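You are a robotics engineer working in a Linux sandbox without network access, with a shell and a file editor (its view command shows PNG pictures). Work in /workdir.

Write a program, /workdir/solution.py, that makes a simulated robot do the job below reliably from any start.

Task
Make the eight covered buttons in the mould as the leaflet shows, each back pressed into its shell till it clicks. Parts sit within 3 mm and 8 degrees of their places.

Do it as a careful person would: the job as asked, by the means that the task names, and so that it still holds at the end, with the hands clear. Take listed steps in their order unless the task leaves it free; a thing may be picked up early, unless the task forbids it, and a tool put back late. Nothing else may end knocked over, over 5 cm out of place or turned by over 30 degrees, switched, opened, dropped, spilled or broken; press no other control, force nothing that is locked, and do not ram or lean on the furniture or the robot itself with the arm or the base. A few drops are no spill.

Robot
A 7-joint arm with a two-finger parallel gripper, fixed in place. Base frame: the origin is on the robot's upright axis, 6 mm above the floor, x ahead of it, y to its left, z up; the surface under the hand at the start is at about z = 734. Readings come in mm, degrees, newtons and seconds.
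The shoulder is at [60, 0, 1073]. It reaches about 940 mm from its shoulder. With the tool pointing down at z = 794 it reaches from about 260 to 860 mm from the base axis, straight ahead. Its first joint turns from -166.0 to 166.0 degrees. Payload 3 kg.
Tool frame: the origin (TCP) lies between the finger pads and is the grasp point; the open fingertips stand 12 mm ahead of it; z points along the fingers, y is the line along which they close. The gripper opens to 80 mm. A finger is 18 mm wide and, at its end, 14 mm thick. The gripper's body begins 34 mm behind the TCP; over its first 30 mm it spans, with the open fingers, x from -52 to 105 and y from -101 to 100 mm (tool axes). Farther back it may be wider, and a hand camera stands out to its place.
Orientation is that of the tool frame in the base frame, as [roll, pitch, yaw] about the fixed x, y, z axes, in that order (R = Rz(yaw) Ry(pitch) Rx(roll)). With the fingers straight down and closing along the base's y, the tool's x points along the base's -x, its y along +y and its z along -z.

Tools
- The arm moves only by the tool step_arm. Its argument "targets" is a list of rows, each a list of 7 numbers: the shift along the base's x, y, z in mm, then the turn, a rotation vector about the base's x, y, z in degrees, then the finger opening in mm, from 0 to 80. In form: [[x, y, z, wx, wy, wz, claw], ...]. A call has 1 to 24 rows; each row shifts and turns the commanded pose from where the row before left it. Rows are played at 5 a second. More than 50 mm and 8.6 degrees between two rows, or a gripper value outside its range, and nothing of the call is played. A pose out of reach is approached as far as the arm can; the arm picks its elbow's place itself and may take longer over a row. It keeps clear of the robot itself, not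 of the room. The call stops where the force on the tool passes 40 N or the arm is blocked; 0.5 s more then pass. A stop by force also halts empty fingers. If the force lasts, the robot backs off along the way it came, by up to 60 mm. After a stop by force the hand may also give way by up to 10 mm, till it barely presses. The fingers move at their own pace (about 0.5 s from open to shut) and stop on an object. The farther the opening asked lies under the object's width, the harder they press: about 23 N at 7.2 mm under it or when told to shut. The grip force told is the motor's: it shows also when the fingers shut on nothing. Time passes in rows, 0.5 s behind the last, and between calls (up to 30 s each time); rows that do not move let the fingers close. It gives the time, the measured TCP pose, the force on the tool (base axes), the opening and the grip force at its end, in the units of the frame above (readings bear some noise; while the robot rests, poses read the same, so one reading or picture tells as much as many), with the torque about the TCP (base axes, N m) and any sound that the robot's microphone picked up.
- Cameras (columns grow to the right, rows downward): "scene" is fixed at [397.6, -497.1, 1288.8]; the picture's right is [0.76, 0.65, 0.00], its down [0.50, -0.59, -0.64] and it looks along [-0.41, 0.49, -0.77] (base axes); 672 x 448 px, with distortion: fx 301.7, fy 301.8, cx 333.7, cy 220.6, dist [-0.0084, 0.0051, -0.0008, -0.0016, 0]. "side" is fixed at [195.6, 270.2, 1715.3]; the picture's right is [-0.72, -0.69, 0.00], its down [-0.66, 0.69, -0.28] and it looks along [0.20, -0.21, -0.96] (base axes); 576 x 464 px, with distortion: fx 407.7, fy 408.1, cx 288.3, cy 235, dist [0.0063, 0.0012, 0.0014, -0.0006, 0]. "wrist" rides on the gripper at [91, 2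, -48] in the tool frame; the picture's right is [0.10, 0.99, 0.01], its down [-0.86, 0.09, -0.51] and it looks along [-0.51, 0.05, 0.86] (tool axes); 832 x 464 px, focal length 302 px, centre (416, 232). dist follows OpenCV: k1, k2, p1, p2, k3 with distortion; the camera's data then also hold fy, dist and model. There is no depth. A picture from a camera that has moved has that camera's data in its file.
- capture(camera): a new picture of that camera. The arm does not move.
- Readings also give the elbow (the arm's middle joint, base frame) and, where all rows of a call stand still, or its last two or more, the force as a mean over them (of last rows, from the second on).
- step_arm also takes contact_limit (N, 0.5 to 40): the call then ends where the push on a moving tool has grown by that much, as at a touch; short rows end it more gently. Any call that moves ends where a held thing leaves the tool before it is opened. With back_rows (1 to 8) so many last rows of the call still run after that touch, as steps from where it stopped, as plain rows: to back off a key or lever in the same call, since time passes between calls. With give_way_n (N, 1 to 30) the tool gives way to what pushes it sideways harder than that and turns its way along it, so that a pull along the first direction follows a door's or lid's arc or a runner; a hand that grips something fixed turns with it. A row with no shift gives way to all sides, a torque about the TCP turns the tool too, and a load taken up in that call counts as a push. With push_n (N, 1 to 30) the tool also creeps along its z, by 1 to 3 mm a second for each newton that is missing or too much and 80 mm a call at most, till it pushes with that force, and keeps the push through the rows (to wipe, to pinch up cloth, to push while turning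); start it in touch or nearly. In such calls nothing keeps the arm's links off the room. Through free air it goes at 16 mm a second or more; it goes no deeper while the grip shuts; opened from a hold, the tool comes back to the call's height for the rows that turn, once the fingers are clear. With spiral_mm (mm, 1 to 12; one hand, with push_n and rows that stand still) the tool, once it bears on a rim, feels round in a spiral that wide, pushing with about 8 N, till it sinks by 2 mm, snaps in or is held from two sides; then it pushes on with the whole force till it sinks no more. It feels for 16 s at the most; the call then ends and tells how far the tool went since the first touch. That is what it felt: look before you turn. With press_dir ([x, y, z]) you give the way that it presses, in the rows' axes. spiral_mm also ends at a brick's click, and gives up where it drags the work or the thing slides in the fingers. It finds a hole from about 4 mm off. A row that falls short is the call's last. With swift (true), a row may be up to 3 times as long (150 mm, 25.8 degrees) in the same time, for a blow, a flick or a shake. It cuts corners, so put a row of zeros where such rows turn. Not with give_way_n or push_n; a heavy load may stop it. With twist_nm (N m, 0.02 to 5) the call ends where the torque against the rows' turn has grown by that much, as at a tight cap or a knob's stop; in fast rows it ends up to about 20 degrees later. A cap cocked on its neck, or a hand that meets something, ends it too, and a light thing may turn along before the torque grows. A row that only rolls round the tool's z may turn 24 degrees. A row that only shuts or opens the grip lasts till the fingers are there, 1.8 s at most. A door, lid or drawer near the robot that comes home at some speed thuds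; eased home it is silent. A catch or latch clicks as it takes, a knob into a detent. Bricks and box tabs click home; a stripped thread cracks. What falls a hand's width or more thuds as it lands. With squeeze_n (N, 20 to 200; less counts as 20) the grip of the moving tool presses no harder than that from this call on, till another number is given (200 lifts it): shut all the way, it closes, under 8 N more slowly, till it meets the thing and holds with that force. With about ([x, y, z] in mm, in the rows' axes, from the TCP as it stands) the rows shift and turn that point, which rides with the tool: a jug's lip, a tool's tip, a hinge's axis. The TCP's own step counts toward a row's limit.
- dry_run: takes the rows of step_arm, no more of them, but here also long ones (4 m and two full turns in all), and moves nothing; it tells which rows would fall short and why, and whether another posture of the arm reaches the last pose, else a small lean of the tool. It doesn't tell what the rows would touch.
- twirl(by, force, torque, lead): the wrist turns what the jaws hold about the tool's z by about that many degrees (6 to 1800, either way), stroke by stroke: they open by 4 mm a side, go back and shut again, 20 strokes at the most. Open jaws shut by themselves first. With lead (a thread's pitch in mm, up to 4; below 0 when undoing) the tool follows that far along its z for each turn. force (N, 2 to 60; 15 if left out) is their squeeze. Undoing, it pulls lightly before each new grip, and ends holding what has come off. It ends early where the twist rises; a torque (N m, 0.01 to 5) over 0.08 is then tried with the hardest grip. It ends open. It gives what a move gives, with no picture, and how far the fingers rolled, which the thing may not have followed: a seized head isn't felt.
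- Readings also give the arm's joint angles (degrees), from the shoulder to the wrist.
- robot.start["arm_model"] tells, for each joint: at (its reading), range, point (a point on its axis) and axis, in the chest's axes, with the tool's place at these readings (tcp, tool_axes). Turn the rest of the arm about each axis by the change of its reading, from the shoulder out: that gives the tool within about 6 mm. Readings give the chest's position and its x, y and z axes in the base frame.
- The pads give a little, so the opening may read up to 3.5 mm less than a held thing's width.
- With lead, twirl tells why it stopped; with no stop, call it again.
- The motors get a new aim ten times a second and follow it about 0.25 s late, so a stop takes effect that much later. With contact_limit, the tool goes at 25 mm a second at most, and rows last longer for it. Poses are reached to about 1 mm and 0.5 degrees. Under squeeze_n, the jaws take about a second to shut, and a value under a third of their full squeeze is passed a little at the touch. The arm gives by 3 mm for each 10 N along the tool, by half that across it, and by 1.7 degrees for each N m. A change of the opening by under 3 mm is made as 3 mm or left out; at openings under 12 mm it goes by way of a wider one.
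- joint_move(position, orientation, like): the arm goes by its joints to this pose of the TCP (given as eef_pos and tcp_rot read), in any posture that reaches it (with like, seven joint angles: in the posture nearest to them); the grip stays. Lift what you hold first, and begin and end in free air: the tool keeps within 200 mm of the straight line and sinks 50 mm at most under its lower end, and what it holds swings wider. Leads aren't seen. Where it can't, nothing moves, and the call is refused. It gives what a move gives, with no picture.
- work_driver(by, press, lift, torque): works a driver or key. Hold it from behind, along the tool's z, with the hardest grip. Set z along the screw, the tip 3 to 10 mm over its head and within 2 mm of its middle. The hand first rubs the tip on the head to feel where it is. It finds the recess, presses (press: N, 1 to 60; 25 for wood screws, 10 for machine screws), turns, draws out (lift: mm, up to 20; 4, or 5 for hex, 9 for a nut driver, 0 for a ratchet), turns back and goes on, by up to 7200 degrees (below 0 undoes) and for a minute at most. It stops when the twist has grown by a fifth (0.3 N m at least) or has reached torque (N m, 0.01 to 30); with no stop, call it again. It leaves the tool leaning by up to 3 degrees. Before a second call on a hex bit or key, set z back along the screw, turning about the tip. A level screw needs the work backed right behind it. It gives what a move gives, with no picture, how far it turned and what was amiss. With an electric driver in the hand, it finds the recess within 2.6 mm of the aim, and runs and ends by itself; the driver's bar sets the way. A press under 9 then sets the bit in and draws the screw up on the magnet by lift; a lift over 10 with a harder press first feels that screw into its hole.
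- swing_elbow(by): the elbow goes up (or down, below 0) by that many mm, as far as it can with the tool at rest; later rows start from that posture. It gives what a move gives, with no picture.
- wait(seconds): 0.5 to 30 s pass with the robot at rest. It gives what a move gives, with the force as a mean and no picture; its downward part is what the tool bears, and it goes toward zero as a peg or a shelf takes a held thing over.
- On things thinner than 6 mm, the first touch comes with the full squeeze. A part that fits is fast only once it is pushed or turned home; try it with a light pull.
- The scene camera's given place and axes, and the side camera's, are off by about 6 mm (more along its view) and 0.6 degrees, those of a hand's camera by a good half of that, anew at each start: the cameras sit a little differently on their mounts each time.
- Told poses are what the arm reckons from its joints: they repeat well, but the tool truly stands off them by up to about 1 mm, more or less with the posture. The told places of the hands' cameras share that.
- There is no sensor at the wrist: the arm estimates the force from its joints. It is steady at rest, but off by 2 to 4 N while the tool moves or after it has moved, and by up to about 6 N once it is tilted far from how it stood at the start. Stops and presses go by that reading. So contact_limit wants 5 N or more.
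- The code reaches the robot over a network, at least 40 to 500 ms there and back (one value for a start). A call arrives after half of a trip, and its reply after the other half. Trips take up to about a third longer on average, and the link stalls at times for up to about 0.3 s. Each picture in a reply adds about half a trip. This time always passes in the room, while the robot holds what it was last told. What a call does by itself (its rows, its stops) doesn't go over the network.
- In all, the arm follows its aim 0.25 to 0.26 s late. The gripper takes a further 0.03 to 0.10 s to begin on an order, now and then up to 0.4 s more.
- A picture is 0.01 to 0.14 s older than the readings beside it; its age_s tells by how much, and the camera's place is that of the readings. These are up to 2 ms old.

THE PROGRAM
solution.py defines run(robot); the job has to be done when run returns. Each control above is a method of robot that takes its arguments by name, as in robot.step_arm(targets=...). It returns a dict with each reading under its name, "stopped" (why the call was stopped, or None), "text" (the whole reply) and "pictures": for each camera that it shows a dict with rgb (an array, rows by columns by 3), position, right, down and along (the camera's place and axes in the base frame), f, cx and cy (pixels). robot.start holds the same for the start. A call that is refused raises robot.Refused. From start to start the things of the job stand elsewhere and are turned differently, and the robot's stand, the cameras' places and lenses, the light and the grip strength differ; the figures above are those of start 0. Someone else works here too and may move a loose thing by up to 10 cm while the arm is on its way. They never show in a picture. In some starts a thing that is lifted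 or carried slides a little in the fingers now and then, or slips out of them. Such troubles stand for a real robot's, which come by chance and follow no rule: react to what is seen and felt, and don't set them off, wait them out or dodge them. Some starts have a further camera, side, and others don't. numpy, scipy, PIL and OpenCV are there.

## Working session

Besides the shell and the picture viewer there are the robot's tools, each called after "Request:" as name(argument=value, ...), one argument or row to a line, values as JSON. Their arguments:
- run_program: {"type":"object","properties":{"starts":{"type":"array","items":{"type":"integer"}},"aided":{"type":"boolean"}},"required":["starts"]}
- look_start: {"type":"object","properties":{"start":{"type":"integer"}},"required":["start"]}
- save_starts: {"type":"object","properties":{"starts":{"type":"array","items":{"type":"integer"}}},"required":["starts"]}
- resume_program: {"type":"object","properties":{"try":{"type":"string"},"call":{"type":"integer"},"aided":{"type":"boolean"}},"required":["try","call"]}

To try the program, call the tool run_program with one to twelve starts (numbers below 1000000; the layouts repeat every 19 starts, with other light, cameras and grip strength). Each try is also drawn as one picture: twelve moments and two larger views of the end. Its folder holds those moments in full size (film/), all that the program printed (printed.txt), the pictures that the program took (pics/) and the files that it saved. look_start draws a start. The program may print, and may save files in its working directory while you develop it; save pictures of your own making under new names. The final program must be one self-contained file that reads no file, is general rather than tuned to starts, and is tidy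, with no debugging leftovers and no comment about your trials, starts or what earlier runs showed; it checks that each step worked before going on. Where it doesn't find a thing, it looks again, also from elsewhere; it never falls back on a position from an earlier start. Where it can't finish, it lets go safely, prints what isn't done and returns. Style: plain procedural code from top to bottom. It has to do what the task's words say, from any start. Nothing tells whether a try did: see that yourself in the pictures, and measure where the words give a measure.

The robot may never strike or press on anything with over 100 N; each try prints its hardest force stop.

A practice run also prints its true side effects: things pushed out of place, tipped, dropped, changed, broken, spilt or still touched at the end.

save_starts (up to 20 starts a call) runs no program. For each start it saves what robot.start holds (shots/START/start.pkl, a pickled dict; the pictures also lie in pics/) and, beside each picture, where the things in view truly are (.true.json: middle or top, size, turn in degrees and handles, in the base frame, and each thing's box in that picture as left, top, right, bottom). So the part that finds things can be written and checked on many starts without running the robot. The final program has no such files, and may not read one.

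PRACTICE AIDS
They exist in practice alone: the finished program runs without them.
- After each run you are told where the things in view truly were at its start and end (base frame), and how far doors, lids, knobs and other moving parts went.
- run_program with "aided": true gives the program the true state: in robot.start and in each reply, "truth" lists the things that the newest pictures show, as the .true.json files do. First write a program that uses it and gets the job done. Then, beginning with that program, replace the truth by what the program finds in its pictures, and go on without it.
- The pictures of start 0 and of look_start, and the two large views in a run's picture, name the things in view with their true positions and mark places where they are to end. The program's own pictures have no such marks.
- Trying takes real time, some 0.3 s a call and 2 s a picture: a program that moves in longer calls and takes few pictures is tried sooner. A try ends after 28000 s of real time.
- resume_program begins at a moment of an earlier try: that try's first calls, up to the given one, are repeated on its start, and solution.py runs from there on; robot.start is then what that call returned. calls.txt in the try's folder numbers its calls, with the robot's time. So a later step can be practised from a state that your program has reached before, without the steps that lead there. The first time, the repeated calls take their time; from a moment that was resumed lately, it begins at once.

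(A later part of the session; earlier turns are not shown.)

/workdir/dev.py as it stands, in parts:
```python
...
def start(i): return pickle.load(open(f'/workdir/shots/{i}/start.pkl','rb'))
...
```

View /workdir/runs/036_start173/film.png

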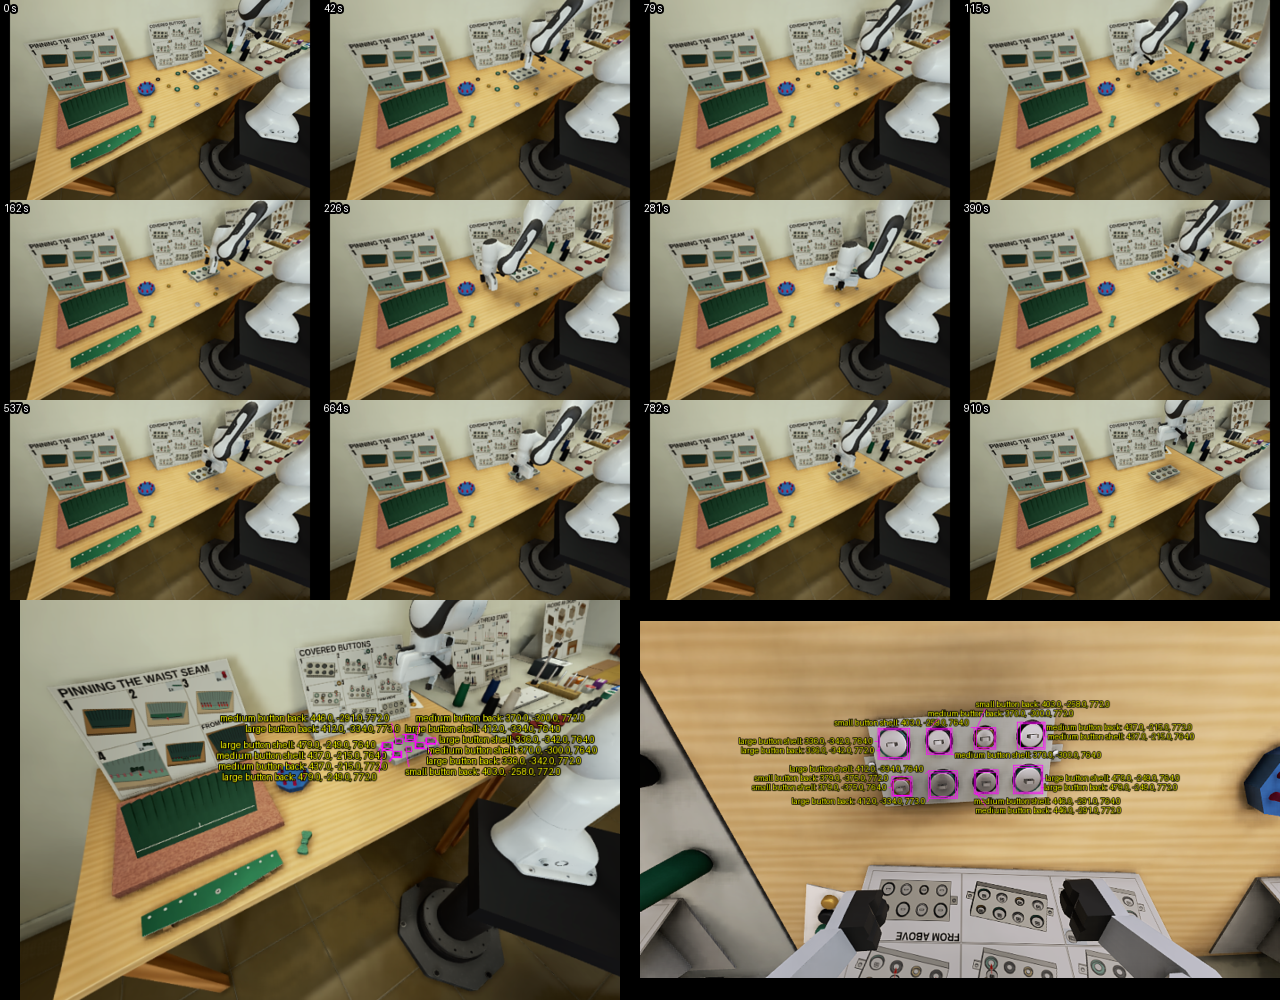

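```bash
cd /workdir && ls runs/036_start173 runs/036_start173/film; head -c 1500 runs/036_start173/calls.txt; echo; for d in runs/036_*; do echo $d $(grep -ci "left the tool" $d/calls.txt) $(grep -ci "thud" $d/calls.txt) $(grep -ci "snap\|click" $d/calls.txt) $(grep -c push_n $d/calls.txt) $(ls $d/pics/*.png | wc -l); done
```

```text
runs/036_start173:
calls.txt
film
film.png
pics
printed.txt
solution.py

runs/036_start173/film:
00_0s.png
01_42s.png
02_79s.png
03_115s.png
04_162s.png
05_226s.png
06_281s.png
07_390s.png
08_537s.png
09_664s.png
10_782s.png
11_910s.png
1 2.2 s step_arm
2 3.4 s step_arm
3 3.6 s capture
4 5.4 s step_arm
5 6.6 s step_arm
6 6.8 s capture
7 9.6 s step_arm
8 9.9 s capture
9 12.3 s step_arm
10 12.5 s capture
11 15.6 s step_arm
12 15.8 s capture
13 17.9 s step_arm
14 18.2 s capture
15 19.7 s step_arm
16 20.0 s capture
17 22.2 s step_arm
18 26.1 s step_arm
19 26.4 s capture
20 29.7 s step_arm
21 29.9 s capture
22 33.5 s step_arm
23 33.8 s capture
24 36.9 s step_arm
25 37.1 s capture
26 42.4 s step_arm
27 44.8 s step_arm
28 46.1 s step_arm
29 47.6 s step_arm
30 49.2 s step_arm
31 50.8 s step_arm
32 52.3 s step_arm
33 53.4 s step_arm
34 63.1 s dry_run
35 66.1 s step_arm
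36 66.3 s capture
37 67.2 s dry_run
38 68.2 s step_arm
39 70.5 s step_arm
40 72.7 s step_arm
41 74.3 s step_arm
42 75.6 s step_arm
43 79.2 s step_arm
44 79.5 s capture
45 81.6 s step_arm
46 84.5 s step_arm
47 85.7 s step_arm
48 86.8 s step_arm
49 87.1 s capture
50 88.0 s dry_run
51 90.8 s step_arm
52 91.0 s capture
53 91.8 s dry_run
54 92.7 s step_arm
55 95.1 s step_arm
56 97.2 s step_arm
57 98.4 s step_arm
58 99.7 s step_arm
59 102.3 s step_arm
60 102.5 s capture
61 104.6 s step_arm
62 107.6 s step_arm
63 109.0 s step_arm
64 110.2 s step_arm
65 110.4 s capture
66 111.2 s dry_run
67 114.5 s step_arm
68 114.8 s capture
69 115.5 s dry_run
70 117.2 s step_arm
71 119.6 s step_arm
72 121.7 s step_arm
73 123.1 s step_arm
74 124.4 s step_arm
75 126.3 s step_arm
76 126.5 s capture
77 128.6 s step_arm
78 131.6 s step_arm
79 132.8 s step_arm
80 133.9 s step_arm

runs/036_start162 0 0 0 0 73
runs/036_start163 0 0 0 0 79
runs/036_start164 0 0 0 0 68
runs/036_start165 0 0 0 0 92
runs/036_start166 0 0 0 0 73
runs/036_start167 0 0 0 0 65
runs/036_start168 0 0 0 0 65
runs/036_start169 0 0 0 0 87
runs/036_start170 0 0 0 0 70
runs/036_start171 0 0 0 0 73
runs/036_start172 0 0 0 0 68
runs/036_start173 0 0 0 0 86
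```

```bash
cd /workdir && cat > cnt.py <<'EOF'
import sys, glob, re
for d in sorted(glob.glob('runs/%s_*' % sys.argv[1])):
    L = [l.split() for l in open(d + '/calls.txt') if l.strip()]
    s = ''.join({'step_arm': 's', 'capture': 'c', 'dry_run': 'd', 'joint_move': 'j'}.get(l[3], '?') for l in L)
    groups = [(m.start() + 1, m.group().count('c')) for m in re.finditer(r'(?:sc){4,}', s)]
    print(d, [(a, n, L[a - 1][1]) for a, n in groups], 'joint', s.count('j'))
EOF
python3 cnt.py 036; ls runs/036_start165/pics | tail -12
```

```text
runs/036_start162 [(5, 6, '7.9'), (18, 4, '26.4'), (224, 4, '313.6'), (382, 6, '531.8'), (503, 4, '733.2')] joint 0
runs/036_start163 [(5, 6, '8.1'), (18, 4, '31.4'), (47, 6, '92.4'), (229, 4, '414.7'), (350, 6, '628.6'), (515, 4, '910.6')] joint 1
runs/036_start164 [(9, 6, '10.1'), (22, 4, '27.4'), (167, 4, '237.7'), (449, 4, '634.2')] joint 0
runs/036_start165 [(5, 6, '6.4'), (18, 4, '26.5'), (167, 4, '307.1'), (362, 6, '636.7'), (377, 4, '662.2'), (415, 6, '761.8'), (430, 4, '789.2'), (468, 6, '894.6'), (529, 4, '991.2')] joint 0
runs/036_start166 [(5, 6, '8.3'), (18, 4, '23.6'), (170, 4, '285.9'), (375, 6, '567.9'), (462, 4, '686.3')] joint 0
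runs/036_start167 [(5, 6, '6.5'), (18, 4, '25.6'), (165, 4, '225.1'), (430, 4, '595.2')] joint 0
runs/036_start168 [(5, 6, '7.1'), (18, 4, '23.5'), (209, 4, '310.3'), (456, 4, '703.3')] joint 0
runs/036_start169 [(5, 6, '7.3'), (18, 4, '24.8'), (46, 6, '78.1'), (102, 6, '200.1'), (237, 4, '378.1'), (449, 6, '678.5'), (510, 4, '763.5')] joint 1
runs/036_start170 [(5, 6, '7.5'), (18, 4, '24.0'), (35, 6, '59.2'), (204, 4, '346.7'), (431, 4, '675.9')] joint 0
runs/036_start171 [(6, 6, '9.1'), (19, 4, '31.6'), (137, 6, '244.4'), (216, 4, '364.3'), (470, 4, '726.2')] joint 0
runs/036_start172 [(5, 6, '8.7'), (18, 4, '26.1'), (164, 4, '237.0'), (407, 4, '597.1'), (436, 4, '636.8')] joint 0
runs/036_start173 [(5, 6, '6.6'), (18, 4, '26.1'), (187, 4, '297.7'), (300, 6, '480.7'), (355, 4, '573.4'), (421, 6, '680.5'), (552, 4, '895.9')] joint 2
557_wrist.json
557_wrist.png
565_wrist.json
565_wrist.png
582_wrist.json
582_wrist.png
584_wrist.json
584_wrist.png
586_wrist.json
586_wrist.png
588_wrist.json
588_wrist.png
```

```bash
cd /workdir && cat > cnt2.py <<'EOF'
import sys, glob, re
for d in sorted(glob.glob('runs/%s_*' % sys.argv[1])):
    L = [l.split() for l in open(d + '/calls.txt') if l.strip()]
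    s = ''.join({'step_arm': 's', 'capture': 'c', 'dry_run': 'd', 'joint_move': 'j'}.get(l[3], '?') for l in L)
    for m in re.finditer(r'(?:sc){6,}', s):
        if m.start() > 25:
            print(d, m.start() + 1, s[max(0, m.start() - 26):m.start()], '|')
EOF
python3 cnt2.py 036
python3 - <<'EOF'
import glob, cv2, numpy as np
ims = []
for d in sorted(glob.glob('/workdir/runs/036_*')):
    p = sorted(glob.glob(d + '/pics/*_wrist.png'))[-4]
    im = cv2.imread(p)
    im = cv2.rotate(im, cv2.ROTATE_180)[:, 150:680].copy()
    cv2.putText(im, d[-3:], (5, 455), 0, .8, (0, 0, 255), 2)
    ims.append(im)
cv2.imwrite('/workdir/end036.png', np.vstack([np.hstack(ims[i:i + 4]) for i in range(0, 12, 4)]))
EOF
```

```text
runs/036_start162 382 cdsssssscsssssssssssssdscs |
runs/036_start163 47 cscscsssssssssdscdssssssss |
runs/036_start163 350 ssssssssssssssdscdssssssss |
runs/036_start165 362 csssssssssssssdscdssssssss |
runs/036_start165 415 ssscdssssssdssssssssssssss |
runs/036_start165 468 sscdssssssdsssssssssssssss |
runs/036_start166 375 cdsssssscsssssssssssssdscs |
runs/036_start169 46 scscscssssssssdscdssssssss |
runs/036_start169 102 scdssscdsssssssscsssscdscs |
runs/036_start169 449 scssssssssssssdscdssssssss |
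runs/036_start170 35 scscscscsscscscscsssssssss |
runs/036_start171 137 scdsssssscsssscdscdsssssss |
runs/036_start173 300 sscssssssssssssdscdsssssss |
runs/036_start173 421 ssscsssssssssssssdscdsssss |
```

View /workdir/end036.png

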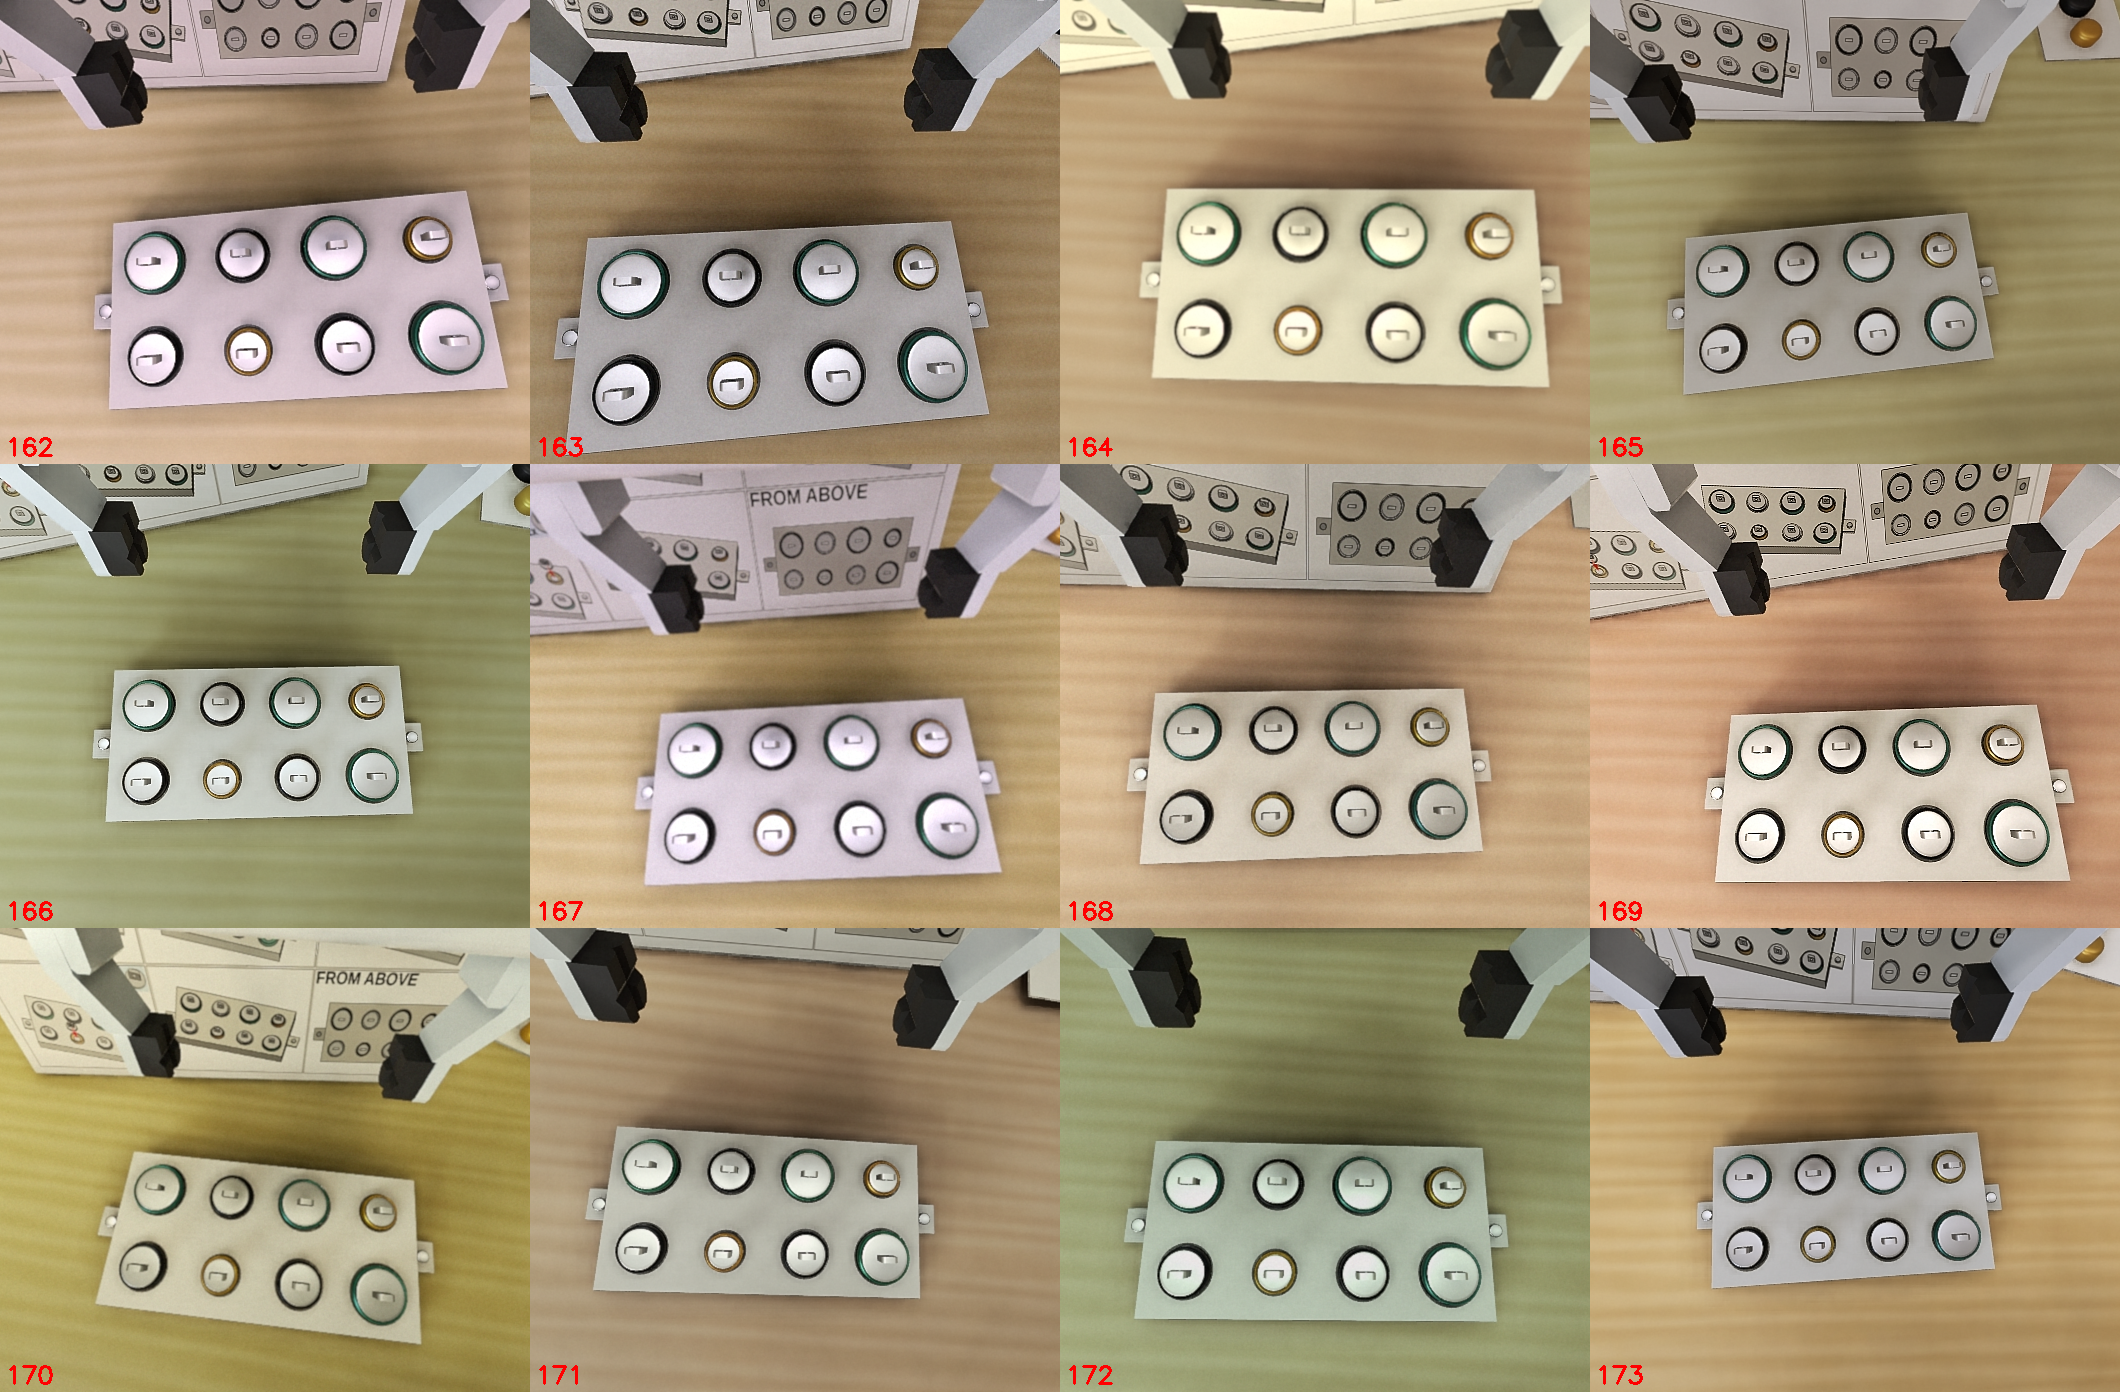

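Request:
run_program(
  starts=[174,175,176,177,178,179,180,181,182,183,184,185],
)

```text
start 174: the program ran to its end; ended at 810 s after 509 calls; force stops 0; side effects: none; picture: runs/037_start174/film.png
truly, at the start (base frame, mm): large button shell middle [380.0, 677.0, 740.0], turned -16.0 degrees; medium button shell middle [226.0, 557.0, 740.0], turned -51.0 degrees; large button shell middle [597.0, 425.0, 740.0], turned -17.0 degrees; small button shell middle [661.0, 290.0, 740.0], turned -49.0 degrees; medium button shell middle [202.0, 448.0, 740.0], turned 58.0 degrees; small button shell middle [142.0, 549.0, 740.0], turned -84.0 degrees; medium button shell middle [350.0, 380.0, 740.0], turned -16.0 degrees; large button shell middle [581.0, 224.0, 740.0], turned -77.0 degrees; large button back middle [638.0, 336.0, 742.0], turned -61.0 degrees; medium button back middle [254.0, 627.0, 742.0], turned -34.0 degrees; large button back middle [172.0, 508.0, 742.0], turned 125.0 degrees; small button back middle [336.0, 321.0, 742.0], turned -25.0 degrees; medium button back middle [526.0, 206.0, 742.0], turned -51.0 degrees; small button back middle [316.0, 608.0, 742.0], turned -178.0 degrees; medium button back middle [261.0, 733.0, 742.0], turned 34.0 degrees; large button back middle [548.0, 117.0, 742.0], turned -21.0 degrees
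truly, at the end (base frame, mm): large button shell middle [474.0, 430.0, 754.0], turned 15.0 degrees; medium button shell middle [360.0, 485.0, 754.0], turned -85.0 degrees; large button shell middle [463.0, 352.0, 754.0], turned 30.0 degrees; small button shell middle [508.0, 386.0, 754.0], turned -46.0 degrees; medium button shell middle [429.0, 396.0, 754.0], turned -75.0 degrees; small button shell middle [395.0, 440.0, 754.0], turned 108.0 degrees; medium button shell middle [439.0, 475.0, 754.0], turned -20.0 degrees; large button shell middle [405.0, 519.0, 754.0], turned 0.0 degrees; large button back middle [405.0, 519.0, 762.0], turned -53.0 degrees; medium button back middle [429.0, 396.0, 762.0], turned -52.0 degrees; large button back middle [474.0, 430.0, 762.0], turned 128.0 degrees; small button back middle [508.0, 386.0, 762.0], turned -52.0 degrees; medium button back middle [360.0, 485.0, 762.0], turned -52.0 degrees; small button back middle [395.0, 440.0, 762.0], turned -53.0 degrees; medium button back middle [439.0, 475.0, 762.0], turned -52.0 degrees; large button back middle [463.0, 352.0, 762.0], turned 127.0 degrees
All eight buttons are made; each back clicked.

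start 175: the program ran to its end; ended at 841 s after 495 calls; force stops 0; side effects: none; picture: runs/037_start175/film.png
truly, at the start (base frame, mm): large button shell middle [530.0, -247.0, 750.0], turned -103.0 degrees; medium button shell middle [351.0, -30.0, 750.0], turned -93.0 degrees; large button shell middle [471.0, -252.0, 750.0], turned 18.0 degrees; small button shell middle [542.0, 250.0, 750.0], turned -140.0 degrees; medium button shell middle [356.0, 108.0, 750.0], turned -137.0 degrees; small button shell middle [433.0, 173.0, 750.0], turned -114.0 degrees; medium button shell middle [432.0, 334.0, 750.0], turned -101.0 degrees; large button shell middle [648.0, 319.0, 750.0], turned -30.0 degrees; large button back middle [458.0, 244.0, 752.0], turned -116.0 degrees; medium button back middle [380.0, 255.0, 752.0], turned -31.0 degrees; large button back middle [301.0, -152.0, 752.0], turned 128.0 degrees; small button back middle [310.0, 26.0, 752.0], turned 95.0 degrees; medium button back middle [524.0, 210.0, 752.0], turned -164.0 degrees; small button back middle [642.0, 229.0, 752.0], turned 33.0 degrees; medium button back middle [603.0, -17.0, 752.0], turned 86.0 degrees; large button back middle [576.0, -216.0, 752.0], turned 35.0 degrees
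truly, at the end (base frame, mm): large button shell middle [446.0, -44.0, 763.0], turned -97.0 degrees; medium button shell middle [523.0, 54.0, 763.0], turned -87.0 degrees; large button shell middle [512.0, 0.0, 763.0], turned 37.0 degrees; small button shell middle [468.0, 65.0, 763.0], turned -175.0 degrees; medium button shell middle [480.0, 120.0, 763.0], turned 102.0 degrees; small button shell middle [501.0, -55.0, 763.0], turned -169.0 degrees; medium button shell middle [457.0, 10.0, 763.0], turned -148.0 degrees; large button shell middle [534.0, 109.0, 763.0], turned -76.0 degrees; large button back middle [512.0, 0.0, 772.0], turned -101.0 degrees; medium button back middle [457.0, 10.0, 772.0], turned -101.0 degrees; large button back middle [446.0, -44.0, 772.0], turned -101.0 degrees; small button back middle [468.0, 65.0, 772.0], turned 79.0 degrees; medium button back middle [480.0, 120.0, 772.0], turned -101.0 degrees; small button back middle [501.0, -55.0, 772.0], turned 79.0 degrees; medium button back middle [523.0, 54.0, 772.0], turned 79.0 degrees; large button back middle [534.0, 109.0, 772.0], turned 79.0 degrees
All eight buttons are made; each back clicked.

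start 176: the program ran to its end; ended at 644 s after 471 calls; force stops 0; side effects: none; picture: runs/037_start176/film.png
truly, at the start (base frame, mm): large button shell middle [286.0, 488.0, 741.0], turned -43.0 degrees; medium button shell middle [217.0, 540.0, 741.0], turned -27.0 degrees; large button shell middle [283.0, 706.0, 741.0], turned -95.0 degrees; small button shell middle [218.0, 631.0, 741.0], turned -65.0 degrees; medium button shell middle [212.0, 484.0, 741.0], turned -82.0 degrees; small button shell middle [421.0, 579.0, 741.0], turned 161.0 degrees; medium button shell middle [346.0, 615.0, 741.0], turned -27.0 degrees; large button shell middle [358.0, 680.0, 741.0], turned -91.0 degrees; large button back middle [654.0, 188.0, 743.0], turned 98.0 degrees; medium button back middle [570.0, 365.0, 743.0], turned 148.0 degrees; large button back middle [327.0, 285.0, 743.0], turned -99.0 degrees; small button back middle [452.0, 164.0, 743.0], turned -180.0 degrees; medium button back middle [449.0, 107.0, 743.0], turned 97.0 degrees; small button back middle [364.0, 332.0, 743.0], turned 91.0 degrees; medium button back middle [570.0, 178.0, 743.0], turned -126.0 degrees; large button back middle [595.0, 292.0, 743.0], turned -68.0 degrees
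truly, at the end (base frame, mm): large button shell middle [394.0, 495.0, 755.0], turned -86.0 degrees; medium button shell middle [423.0, 447.0, 755.0], turned -66.0 degrees; large button shell middle [433.0, 323.0, 755.0], turned -136.0 degrees; small button shell middle [481.0, 352.0, 755.0], turned -104.0 degrees; medium button shell middle [404.0, 371.0, 755.0], turned -125.0 degrees; small button shell middle [375.0, 419.0, 755.0], turned -151.0 degrees; medium button shell middle [347.0, 466.0, 755.0], turned -59.0 degrees; large button shell middle [452.0, 400.0, 755.0], turned -54.0 degrees; large button back middle [394.0, 495.0, 763.0], turned -59.0 degrees; medium button back middle [423.0, 447.0, 763.0], turned 121.0 degrees; large button back middle [433.0, 323.0, 763.0], turned -59.0 degrees; small button back middle [375.0, 419.0, 763.0], turned -58.0 degrees; medium button back middle [404.0, 371.0, 763.0], turned -58.0 degrees; small button back middle [481.0, 352.0, 763.0], turned 121.0 degrees; medium button back middle [347.0, 466.0, 763.0], turned -59.0 degrees; large button back middle [452.0, 400.0, 763.0], turned -58.0 degrees
All eight buttons are made; each back clicked.

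start 177: the program ran to its end; ended at 1008 s after 550 calls; force stops 0; side effects: none; picture: runs/037_start177/film.png
truly, at the start (base frame, mm): large button shell middle [311.0, 191.0, 742.0], turned 40.0 degrees; medium button shell middle [531.0, 269.0, 742.0], turned -57.0 degrees; large button shell middle [625.0, 202.0, 742.0], turned -94.0 degrees; small button shell middle [327.0, -156.0, 742.0], turned -102.0 degrees; medium button shell middle [398.0, 212.0, 742.0], turned -53.0 degrees; small button shell middle [272.0, 333.0, 742.0], turned -92.0 degrees; medium button shell middle [445.0, 304.0, 742.0], turned -108.0 degrees; large button shell middle [496.0, -131.0, 742.0], turned -54.0 degrees; large button back middle [374.0, 305.0, 743.0], turned -165.0 degrees; medium button back middle [411.0, -36.0, 743.0], turned -127.0 degrees; large button back middle [290.0, -82.0, 743.0], turned 103.0 degrees; small button back middle [588.0, 351.0, 743.0], turned 53.0 degrees; medium button back middle [357.0, 166.0, 743.0], turned 116.0 degrees; small button back middle [310.0, -192.0, 743.0], turned 39.0 degrees; medium button back middle [505.0, -217.0, 743.0], turned 174.0 degrees; large button back middle [587.0, -30.0, 743.0], turned 157.0 degrees
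truly, at the end (base frame, mm): large button shell middle [508.0, 187.0, 755.0], turned -89.0 degrees; medium button shell middle [443.0, 79.0, 755.0], turned -109.0 degrees; large button shell middle [438.0, 24.0, 755.0], turned -58.0 degrees; small button shell middle [494.0, 19.0, 755.0], turned -101.0 degrees; medium button shell middle [503.0, 131.0, 755.0], turned -17.0 degrees; small button shell middle [447.0, 136.0, 755.0], turned 159.0 degrees; medium button shell middle [451.0, 192.0, 755.0], turned -142.0 degrees; large button shell middle [499.0, 76.0, 755.0], turned -43.0 degrees; large button back middle [499.0, 76.0, 764.0], turned 86.0 degrees; medium button back middle [443.0, 79.0, 764.0], turned -94.0 degrees; large button back middle [438.0, 24.0, 764.0], turned 85.0 degrees; small button back middle [494.0, 19.0, 764.0], turned 85.0 degrees; medium button back middle [451.0, 192.0, 764.0], turned 86.0 degrees; small button back middle [447.0, 136.0, 764.0], turned -94.0 degrees; medium button back middle [503.0, 131.0, 764.0], turned -95.0 degrees; large button back middle [508.0, 187.0, 764.0], turned -94.0 degrees
All eight buttons are made; each back clicked.

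start 178: the program ran to its end; ended at 826 s after 481 calls; force stops 0; side effects: none; picture: runs/037_start178/film.png
truly, at the start (base frame, mm): large button shell middle [562.0, 304.0, 749.0], turned -96.0 degrees; medium button shell middle [357.0, 216.0, 749.0], turned -62.0 degrees; large button shell middle [329.0, 4.0, 749.0], turned -102.0 degrees; small button shell middle [575.0, 244.0, 749.0], turned -106.0 degrees; medium button shell middle [412.0, 268.0, 749.0], turned -76.0 degrees; small button shell middle [392.0, -243.0, 749.0], turned 170.0 degrees; medium button shell middle [534.0, -129.0, 749.0], turned -66.0 degrees; large button shell middle [533.0, -182.0, 749.0], turned -81.0 degrees; large button back middle [622.0, 200.0, 751.0], turned -99.0 degrees; medium button back middle [388.0, 15.0, 751.0], turned 154.0 degrees; large button back middle [355.0, 340.0, 751.0], turned 24.0 degrees; small button back middle [279.0, -111.0, 751.0], turned -179.0 degrees; medium button back middle [370.0, -74.0, 751.0], turned 164.0 degrees; small button back middle [607.0, -112.0, 751.0], turned 133.0 degrees; medium button back middle [575.0, 381.0, 751.0], turned -167.0 degrees; large button back middle [461.0, 223.0, 751.0], turned 33.0 degrees
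truly, at the end (base frame, mm): large button shell middle [525.0, 30.0, 763.0], turned -125.0 degrees; medium button shell middle [528.0, 88.0, 763.0], turned 175.0 degrees; large button shell middle [464.0, -26.0, 763.0], turned -127.0 degrees; small button shell middle [522.0, -29.0, 763.0], turned -85.0 degrees; medium button shell middle [472.0, 149.0, 763.0], turned -115.0 degrees; small button shell middle [470.0, 91.0, 763.0], turned 157.0 degrees; medium button shell middle [466.0, 32.0, 763.0], turned -53.0 degrees; large button shell middle [531.0, 147.0, 763.0], turned -94.0 degrees; large button back middle [531.0, 147.0, 772.0], turned -93.0 degrees; medium button back middle [466.0, 32.0, 772.0], turned 87.0 degrees; large button back middle [525.0, 30.0, 772.0], turned -92.0 degrees; small button back middle [470.0, 91.0, 772.0], turned 87.0 degrees; medium button back middle [472.0, 149.0, 772.0], turned 87.0 degrees; small button back middle [522.0, -29.0, 772.0], turned 87.0 degrees; medium button back middle [528.0, 88.0, 772.0], turned -93.0 degrees; large button back middle [464.0, -26.0, 772.0], turned 87.0 degrees
All eight buttons are made; each back clicked.

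start 179: the program ran to its end; ended at 679 s after 461 calls; force stops 0; side effects: none; picture: runs/037_start179/film.png
truly, at the start (base frame, mm): large button shell middle [448.0, 309.0, 749.0], turned -66.0 degrees; medium button shell middle [518.0, 265.0, 749.0], turned -104.0 degrees; large button shell middle [372.0, 322.0, 749.0], turned -107.0 degrees; small button shell middle [289.0, 226.0, 749.0], turned -102.0 degrees; medium button shell middle [503.0, 314.0, 749.0], turned -130.0 degrees; small button shell middle [330.0, 217.0, 749.0], turned 121.0 degrees; medium button shell middle [281.0, 325.0, 749.0], turned -85.0 degrees; large button shell middle [573.0, 321.0, 749.0], turned 7.0 degrees; large button back middle [359.0, -17.0, 751.0], turned 3.0 degrees; medium button back middle [301.0, -114.0, 751.0], turned -61.0 degrees; large button back middle [245.0, 363.0, 751.0], turned -172.0 degrees; small button back middle [263.0, -24.0, 751.0], turned 158.0 degrees; medium button back middle [552.0, -32.0, 751.0], turned 21.0 degrees; small button back middle [471.0, -57.0, 751.0], turned 16.0 degrees; medium button back middle [516.0, -204.0, 751.0], turned -140.0 degrees; large button back middle [345.0, -156.0, 751.0], turned -8.0 degrees
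truly, at the end (base frame, mm): large button shell middle [455.0, 208.0, 762.0], turned -71.0 degrees; medium button shell middle [411.0, 94.0, 762.0], turned -25.0 degrees; large button shell middle [416.0, 40.0, 762.0], turned -140.0 degrees; small button shell middle [470.0, 46.0, 762.0], turned 141.0 degrees; medium button shell middle [401.0, 203.0, 762.0], turned -104.0 degrees; small button shell middle [405.0, 149.0, 762.0], turned 41.0 degrees; medium button shell middle [460.0, 154.0, 762.0], turned 148.0 degrees; large button shell middle [465.0, 99.0, 762.0], turned 39.0 degrees; large button back middle [465.0, 99.0, 771.0], turned 96.0 degrees; medium button back middle [411.0, 94.0, 771.0], turned 96.0 degrees; large button back middle [455.0, 208.0, 771.0], turned 96.0 degrees; small button back middle [405.0, 149.0, 771.0], turned -84.0 degrees; medium button back middle [401.0, 203.0, 771.0], turned 96.0 degrees; small button back middle [470.0, 46.0, 771.0], turned 96.0 degrees; medium button back middle [460.0, 154.0, 771.0], turned -84.0 degrees; large button back middle [416.0, 40.0, 771.0], turned 96.0 degrees
All eight buttons are made; each back clicked.

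start 180: the program ran to its end; ended at 614 s after 450 calls; force stops 0; side effects: none; picture: runs/037_start180/film.png
truly, at the start (base frame, mm): large button shell middle [689.0, -180.0, 750.0], turned -95.0 degrees; medium button shell middle [598.0, 164.0, 750.0], turned -37.0 degrees; large button shell middle [490.0, 103.0, 750.0], turned -69.0 degrees; small button shell middle [802.0, 127.0, 750.0], turned -85.0 degrees; medium button shell middle [447.0, 280.0, 750.0], turned -113.0 degrees; small button shell middle [451.0, -31.0, 750.0], turned 175.0 degrees; medium button shell middle [662.0, 324.0, 750.0], turned -56.0 degrees; large button shell middle [740.0, -57.0, 750.0], turned -89.0 degrees; large button back middle [550.0, -4.0, 751.0], turned 37.0 degrees; medium button back middle [761.0, -152.0, 751.0], turned 6.0 degrees; large button back middle [498.0, 266.0, 751.0], turned -24.0 degrees; small button back middle [618.0, -234.0, 751.0], turned -22.0 degrees; medium button back middle [461.0, -146.0, 751.0], turned -137.0 degrees; small button back middle [444.0, 45.0, 751.0], turned 157.0 degrees; medium button back middle [756.0, 248.0, 751.0], turned 148.0 degrees; large button back middle [515.0, -75.0, 751.0], turned -61.0 degrees
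truly, at the end (base frame, mm): large button shell middle [664.0, -22.0, 764.0], turned -76.0 degrees; medium button shell middle [661.0, 36.0, 764.0], turned -79.0 degrees; large button shell middle [658.0, 94.0, 764.0], turned 174.0 degrees; small button shell middle [603.0, 34.0, 764.0], turned -42.0 degrees; medium button shell middle [607.0, -25.0, 764.0], turned 116.0 degrees; small button shell middle [667.0, -79.0, 764.0], turned 44.0 degrees; medium button shell middle [600.0, 91.0, 764.0], turned -76.0 degrees; large button shell middle [609.0, -83.0, 764.0], turned -66.0 degrees; large button back middle [658.0, 94.0, 772.0], turned 94.0 degrees; medium button back middle [600.0, 91.0, 772.0], turned 93.0 degrees; large button back middle [609.0, -83.0, 772.0], turned -86.0 degrees; small button back middle [667.0, -79.0, 772.0], turned 93.0 degrees; medium button back middle [607.0, -25.0, 772.0], turned 94.0 degrees; small button back middle [603.0, 34.0, 772.0], turned 93.0 degrees; medium button back middle [661.0, 36.0, 772.0], turned -86.0 degrees; large button back middle [664.0, -22.0, 772.0], turned -87.0 degrees
All eight buttons are made; each back clicked.

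start 181: the program ran to its end; ended at 793 s after 493 calls; force stops 0; side effects: none; picture: runs/037_start181/film.png
truly, at the start (base frame, mm): large button shell middle [163.0, 487.0, 753.0], turned -16.0 degrees; medium button shell middle [192.0, 757.0, 753.0], turned -100.0 degrees; large button shell middle [131.0, 695.0, 753.0], turned -56.0 degrees; small button shell middle [182.0, 571.0, 753.0], turned -73.0 degrees; medium button shell middle [336.0, 644.0, 753.0], turned -17.0 degrees; small button shell middle [275.0, 784.0, 753.0], turned -70.0 degrees; medium button shell middle [235.0, 539.0, 753.0], turned -63.0 degrees; large button shell middle [108.0, 559.0, 753.0], turned -65.0 degrees; large button back middle [240.0, 396.0, 755.0], turned -72.0 degrees; medium button back middle [314.0, 395.0, 755.0], turned 27.0 degrees; large button back middle [346.0, 272.0, 755.0], turned 179.0 degrees; small button back middle [458.0, 318.0, 755.0], turned 61.0 degrees; medium button back middle [533.0, 401.0, 755.0], turned 153.0 degrees; small button back middle [473.0, 231.0, 755.0], turned -112.0 degrees; medium button back middle [622.0, 353.0, 755.0], turned 98.0 degrees; large button back middle [591.0, 434.0, 755.0], turned -24.0 degrees
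truly, at the end (base frame, mm): large button shell middle [349.0, 594.0, 768.0], turned -149.0 degrees; medium button shell middle [375.0, 458.0, 768.0], turned 178.0 degrees; large button shell middle [424.0, 495.0, 768.0], turned -98.0 degrees; small button shell middle [337.0, 506.0, 768.0], turned -115.0 degrees; medium button shell middle [300.0, 556.0, 768.0], turned -40.0 degrees; small button shell middle [462.0, 446.0, 768.0], turned -78.0 degrees; medium button shell middle [387.0, 544.0, 768.0], turned -155.0 degrees; large button shell middle [413.0, 408.0, 768.0], turned 162.0 degrees; large button back middle [413.0, 408.0, 778.0], turned -52.0 degrees; medium button back middle [375.0, 458.0, 778.0], turned -53.0 degrees; large button back middle [424.0, 495.0, 778.0], turned 128.0 degrees; small button back middle [462.0, 446.0, 778.0], turned 128.0 degrees; medium button back middle [387.0, 544.0, 778.0], turned 127.0 degrees; small button back middle [337.0, 506.0, 778.0], turned -53.0 degrees; medium button back middle [300.0, 556.0, 778.0], turned -52.0 degrees; large button back middle [349.0, 594.0, 778.0], turned -52.0 degrees
All eight buttons are made; each back clicked.

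start 182: the program ran to its end; ended at 724 s after 494 calls; force stops 0; side effects: none; picture: runs/037_start182/film.png
truly, at the start (base frame, mm): large button shell middle [401.0, 374.0, 754.0], turned -53.0 degrees; medium button shell middle [632.0, 625.0, 754.0], turned -69.0 degrees; large button shell middle [401.0, 496.0, 754.0], turned -59.0 degrees; small button shell middle [515.0, 566.0, 754.0], turned -66.0 degrees; medium button shell middle [650.0, 445.0, 754.0], turned 66.0 degrees; small button shell middle [468.0, 103.0, 754.0], turned -144.0 degrees; medium button shell middle [608.0, 503.0, 754.0], turned -96.0 degrees; large button shell middle [483.0, 436.0, 754.0], turned -164.0 degrees; large button back middle [655.0, -21.0, 755.0], turned 93.0 degrees; medium button back middle [653.0, 119.0, 755.0], turned -154.0 degrees; large button back middle [466.0, 193.0, 755.0], turned -85.0 degrees; small button back middle [440.0, 31.0, 755.0], turned -18.0 degrees; medium button back middle [568.0, 58.0, 755.0], turned -87.0 degrees; small button back middle [448.0, 576.0, 755.0], turned 53.0 degrees; medium button back middle [749.0, 154.0, 755.0], turned -50.0 degrees; large button back middle [760.0, 105.0, 755.0], turned 85.0 degrees
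truly, at the end (base frame, mm): large button shell middle [621.0, 278.0, 769.0], turned 178.0 degrees; medium button shell middle [606.0, 339.0, 769.0], turned -101.0 degrees; large button shell middle [575.0, 202.0, 769.0], turned -171.0 degrees; small button shell middle [635.0, 217.0, 769.0], turned -100.0 degrees; medium button shell middle [560.0, 263.0, 769.0], turned 94.0 degrees; small button shell middle [545.0, 324.0, 769.0], turned 85.0 degrees; medium button shell middle [529.0, 385.0, 769.0], turned -77.0 degrees; large button shell middle [591.0, 401.0, 769.0], turned 165.0 degrees; large button back middle [621.0, 278.0, 778.0], turned 104.0 degrees; medium button back middle [529.0, 385.0, 778.0], turned -76.0 degrees; large button back middle [575.0, 202.0, 778.0], turned -76.0 degrees; small button back middle [545.0, 324.0, 778.0], turned -76.0 degrees; medium button back middle [560.0, 263.0, 778.0], turned 103.0 degrees; small button back middle [635.0, 217.0, 778.0], turned 104.0 degrees; medium button back middle [606.0, 339.0, 778.0], turned 104.0 degrees; large button back middle [591.0, 401.0, 778.0], turned 104.0 degrees
All eight buttons are made; each back clicked.

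start 183: the program ran to its end; ended at 779 s after 544 calls; force stops 0; side effects: none; picture: runs/037_start183/film.png
truly, at the start (base frame, mm): large button shell middle [425.0, 75.0, 754.0], turned -120.0 degrees; medium button shell middle [660.0, -32.0, 754.0], turned -142.0 degrees; large button shell middle [550.0, -96.0, 754.0], turned -87.0 degrees; small button shell middle [489.0, 17.0, 754.0], turned -127.0 degrees; medium button shell middle [206.0, -453.0, 754.0], turned -115.0 degrees; small button shell middle [205.0, -334.0, 754.0], turned 34.0 degrees; medium button shell middle [328.0, -404.0, 754.0], turned -151.0 degrees; large button shell middle [437.0, -443.0, 754.0], turned -93.0 degrees; large button back middle [242.0, -294.0, 756.0], turned -126.0 degrees; medium button back middle [365.0, -1.0, 756.0], turned -93.0 degrees; large button back middle [621.0, -124.0, 756.0], turned 116.0 degrees; small button back middle [137.0, -344.0, 756.0], turned -3.0 degrees; medium button back middle [608.0, 27.0, 756.0], turned -67.0 degrees; small button back middle [323.0, -545.0, 756.0], turned -105.0 degrees; medium button back middle [437.0, -75.0, 756.0], turned -139.0 degrees; large button back middle [496.0, -349.0, 756.0], turned -63.0 degrees
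truly, at the end (base frame, mm): large button shell middle [351.0, -298.0, 769.0], turned 110.0 degrees; medium button shell middle [383.0, -245.0, 769.0], turned -88.0 degrees; large button shell middle [437.0, -277.0, 769.0], turned -83.0 degrees; small button shell middle [415.0, -191.0, 769.0], turned -158.0 degrees; medium button shell middle [447.0, -137.0, 769.0], turned 9.0 degrees; small button shell middle [404.0, -331.0, 769.0], turned -147.0 degrees; medium button shell middle [469.0, -223.0, 769.0], turned -161.0 degrees; large button shell middle [501.0, -169.0, 769.0], turned -62.0 degrees; large button back middle [351.0, -298.0, 779.0], turned -121.0 degrees; medium button back middle [383.0, -245.0, 779.0], turned -121.0 degrees; large button back middle [437.0, -277.0, 779.0], turned -121.0 degrees; small button back middle [415.0, -191.0, 779.0], turned -121.0 degrees; medium button back middle [469.0, -223.0, 779.0], turned -121.0 degrees; small button back middle [404.0, -331.0, 779.0], turned 59.0 degrees; medium button back middle [447.0, -137.0, 779.0], turned -121.0 degrees; large button back middle [501.0, -169.0, 779.0], turned 59.0 degrees
All eight buttons are made; each back clicked.

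start 184: the program ran to its end; ended at 734 s after 439 calls; force stops 0; side effects: none; picture: runs/037_start184/film.png
truly, at the start (base frame, mm): large button shell middle [584.0, 4.0, 754.0], turned -120.0 degrees; medium button shell middle [645.0, 47.0, 754.0], turned -132.0 degrees; large button shell middle [511.0, 28.0, 754.0], turned -106.0 degrees; small button shell middle [602.0, 130.0, 754.0], turned -100.0 degrees; medium button shell middle [459.0, 1.0, 754.0], turned -102.0 degrees; small button shell middle [405.0, -419.0, 754.0], turned -122.0 degrees; medium button shell middle [654.0, -119.0, 754.0], turned -162.0 degrees; large button shell middle [686.0, 72.0, 754.0], turned -132.0 degrees; large button back middle [289.0, -350.0, 755.0], turned 70.0 degrees; medium button back middle [447.0, -475.0, 755.0], turned 140.0 degrees; large button back middle [235.0, -237.0, 755.0], turned -75.0 degrees; small button back middle [408.0, -118.0, 755.0], turned 149.0 degrees; medium button back middle [508.0, 117.0, 755.0], turned 103.0 degrees; small button back middle [309.0, -239.0, 755.0], turned -164.0 degrees; medium button back middle [347.0, -368.0, 755.0], turned 92.0 degrees; large button back middle [442.0, -370.0, 755.0], turned -147.0 degrees
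truly, at the end (base frame, mm): large button shell middle [558.0, -122.0, 767.0], turned -150.0 degrees; medium button shell middle [514.0, -92.0, 767.0], turned -175.0 degrees; large button shell middle [500.0, -211.0, 767.0], turned -145.0 degrees; small button shell middle [470.0, -256.0, 767.0], turned -113.0 degrees; medium button shell middle [529.0, -167.0, 767.0], turned -146.0 degrees; small button shell middle [485.0, -137.0, 767.0], turned -60.0 degrees; medium button shell middle [455.0, -181.0, 767.0], turned -110.0 degrees; large button shell middle [425.0, -227.0, 767.0], turned 160.0 degrees; large button back middle [500.0, -211.0, 775.0], turned -123.0 degrees; medium button back middle [529.0, -167.0, 775.0], turned -123.0 degrees; large button back middle [425.0, -227.0, 775.0], turned -123.0 degrees; small button back middle [470.0, -256.0, 775.0], turned -124.0 degrees; medium button back middle [455.0, -181.0, 775.0], turned 57.0 degrees; small button back middle [485.0, -137.0, 775.0], turned -123.0 degrees; medium button back middle [514.0, -92.0, 775.0], turned -123.0 degrees; large button back middle [558.0, -122.0, 775.0], turned -123.0 degrees
All eight buttons are made; each back clicked.

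start 185: the program ran to its end; ended at 748 s after 445 calls; force stops 0; side effects: none; picture: runs/037_start185/film.png
truly, at the start (base frame, mm): large button shell middle [217.0, 366.0, 753.0], turned -74.0 degrees; medium button shell middle [191.0, 464.0, 753.0], turned -46.0 degrees; large button shell middle [251.0, 604.0, 753.0], turned -80.0 degrees; small button shell middle [360.0, 647.0, 753.0], turned -31.0 degrees; medium button shell middle [415.0, 524.0, 753.0], turned -25.0 degrees; small button shell middle [675.0, 164.0, 753.0], turned 2.0 degrees; medium button shell middle [360.0, 492.0, 753.0], turned -55.0 degrees; large button shell middle [244.0, 433.0, 753.0], turned -62.0 degrees; large button back middle [161.0, 394.0, 754.0], turned -117.0 degrees; medium button back middle [467.0, 156.0, 754.0], turned -20.0 degrees; large button back middle [359.0, 58.0, 754.0], turned 158.0 degrees; small button back middle [320.0, 225.0, 754.0], turned -17.0 degrees; medium button back middle [496.0, 40.0, 754.0], turned 40.0 degrees; small button back middle [544.0, 165.0, 754.0], turned 98.0 degrees; medium button back middle [648.0, 242.0, 754.0], turned -93.0 degrees; large button back middle [399.0, 119.0, 754.0], turned -141.0 degrees
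truly, at the end (base frame, mm): large button shell middle [443.0, 243.0, 766.0], turned 157.0 degrees; medium button shell middle [357.0, 387.0, 766.0], turned -90.0 degrees; large button shell middle [405.0, 416.0, 766.0], turned -119.0 degrees; small button shell middle [492.0, 272.0, 766.0], turned 45.0 degrees; medium button shell middle [415.0, 291.0, 766.0], turned 6.0 degrees; small button shell middle [385.0, 339.0, 766.0], turned 23.0 degrees; medium button shell middle [434.0, 368.0, 766.0], turned -63.0 degrees; large button shell middle [463.0, 320.0, 766.0], turned -82.0 degrees; large button back middle [405.0, 416.0, 775.0], turned 121.0 degrees; medium button back middle [415.0, 291.0, 775.0], turned 121.0 degrees; large button back middle [443.0, 243.0, 775.0], turned 122.0 degrees; small button back middle [385.0, 339.0, 775.0], turned -59.0 degrees; medium button back middle [357.0, 387.0, 775.0], turned 121.0 degrees; small button back middle [492.0, 272.0, 775.0], turned 121.0 degrees; medium button back middle [434.0, 368.0, 775.0], turned -59.0 degrees; large button back middle [463.0, 320.0, 775.0], turned 121.0 degrees
All eight buttons are made; each back clicked.
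```

```bash
cd /workdir && python3 cnt2.py 037; md5sum solution.py runs/036_start162/solution.py runs/037_start185/solution.py
python3 - <<'EOF'
import glob, cv2, numpy as np
ims = []
for d in sorted(glob.glob('/workdir/runs/037_*')):
    p = sorted(glob.glob(d + '/pics/*_wrist.png'))[-4]
    im = cv2.rotate(cv2.imread(p), cv2.ROTATE_180)[:, 150:680].copy()
    cv2.putText(im, d[-3:], (5, 455), 0, .8, (0, 0, 255), 2)
    ims.append(im)
cv2.imwrite('/workdir/end037.png', np.vstack([np.hstack(ims[i:i + 4]) for i in range(0, 12, 4)]))
EOF
```

```text
runs/037_start174 393 ssssssssssssssdscdssssssss |
runs/037_start175 76 ssssssdscdsssssscsssscdscs |
runs/037_start177 99 ssscsssscdscdsssssscsssscs |
runs/037_start179 60 scdsssssscsssscdscdsssssss |
runs/037_start182 250 sssssssssssssdssscdsssssss |
runs/037_start183 128 cdsssssscsssscdscdssssssss |
runs/037_start183 473 sssssssdscdssssssdssssdscs |
runs/037_start184 186 scsscscscscssdssscdsssssss |
0889dcb0c7b40cd2d935f38cf9ed3fc9  solution.py
0889dcb0c7b40cd2d935f38cf9ed3fc9  runs/036_start162/solution.py
0889dcb0c7b40cd2d935f38cf9ed3fc9  runs/037_start185/solution.py
```

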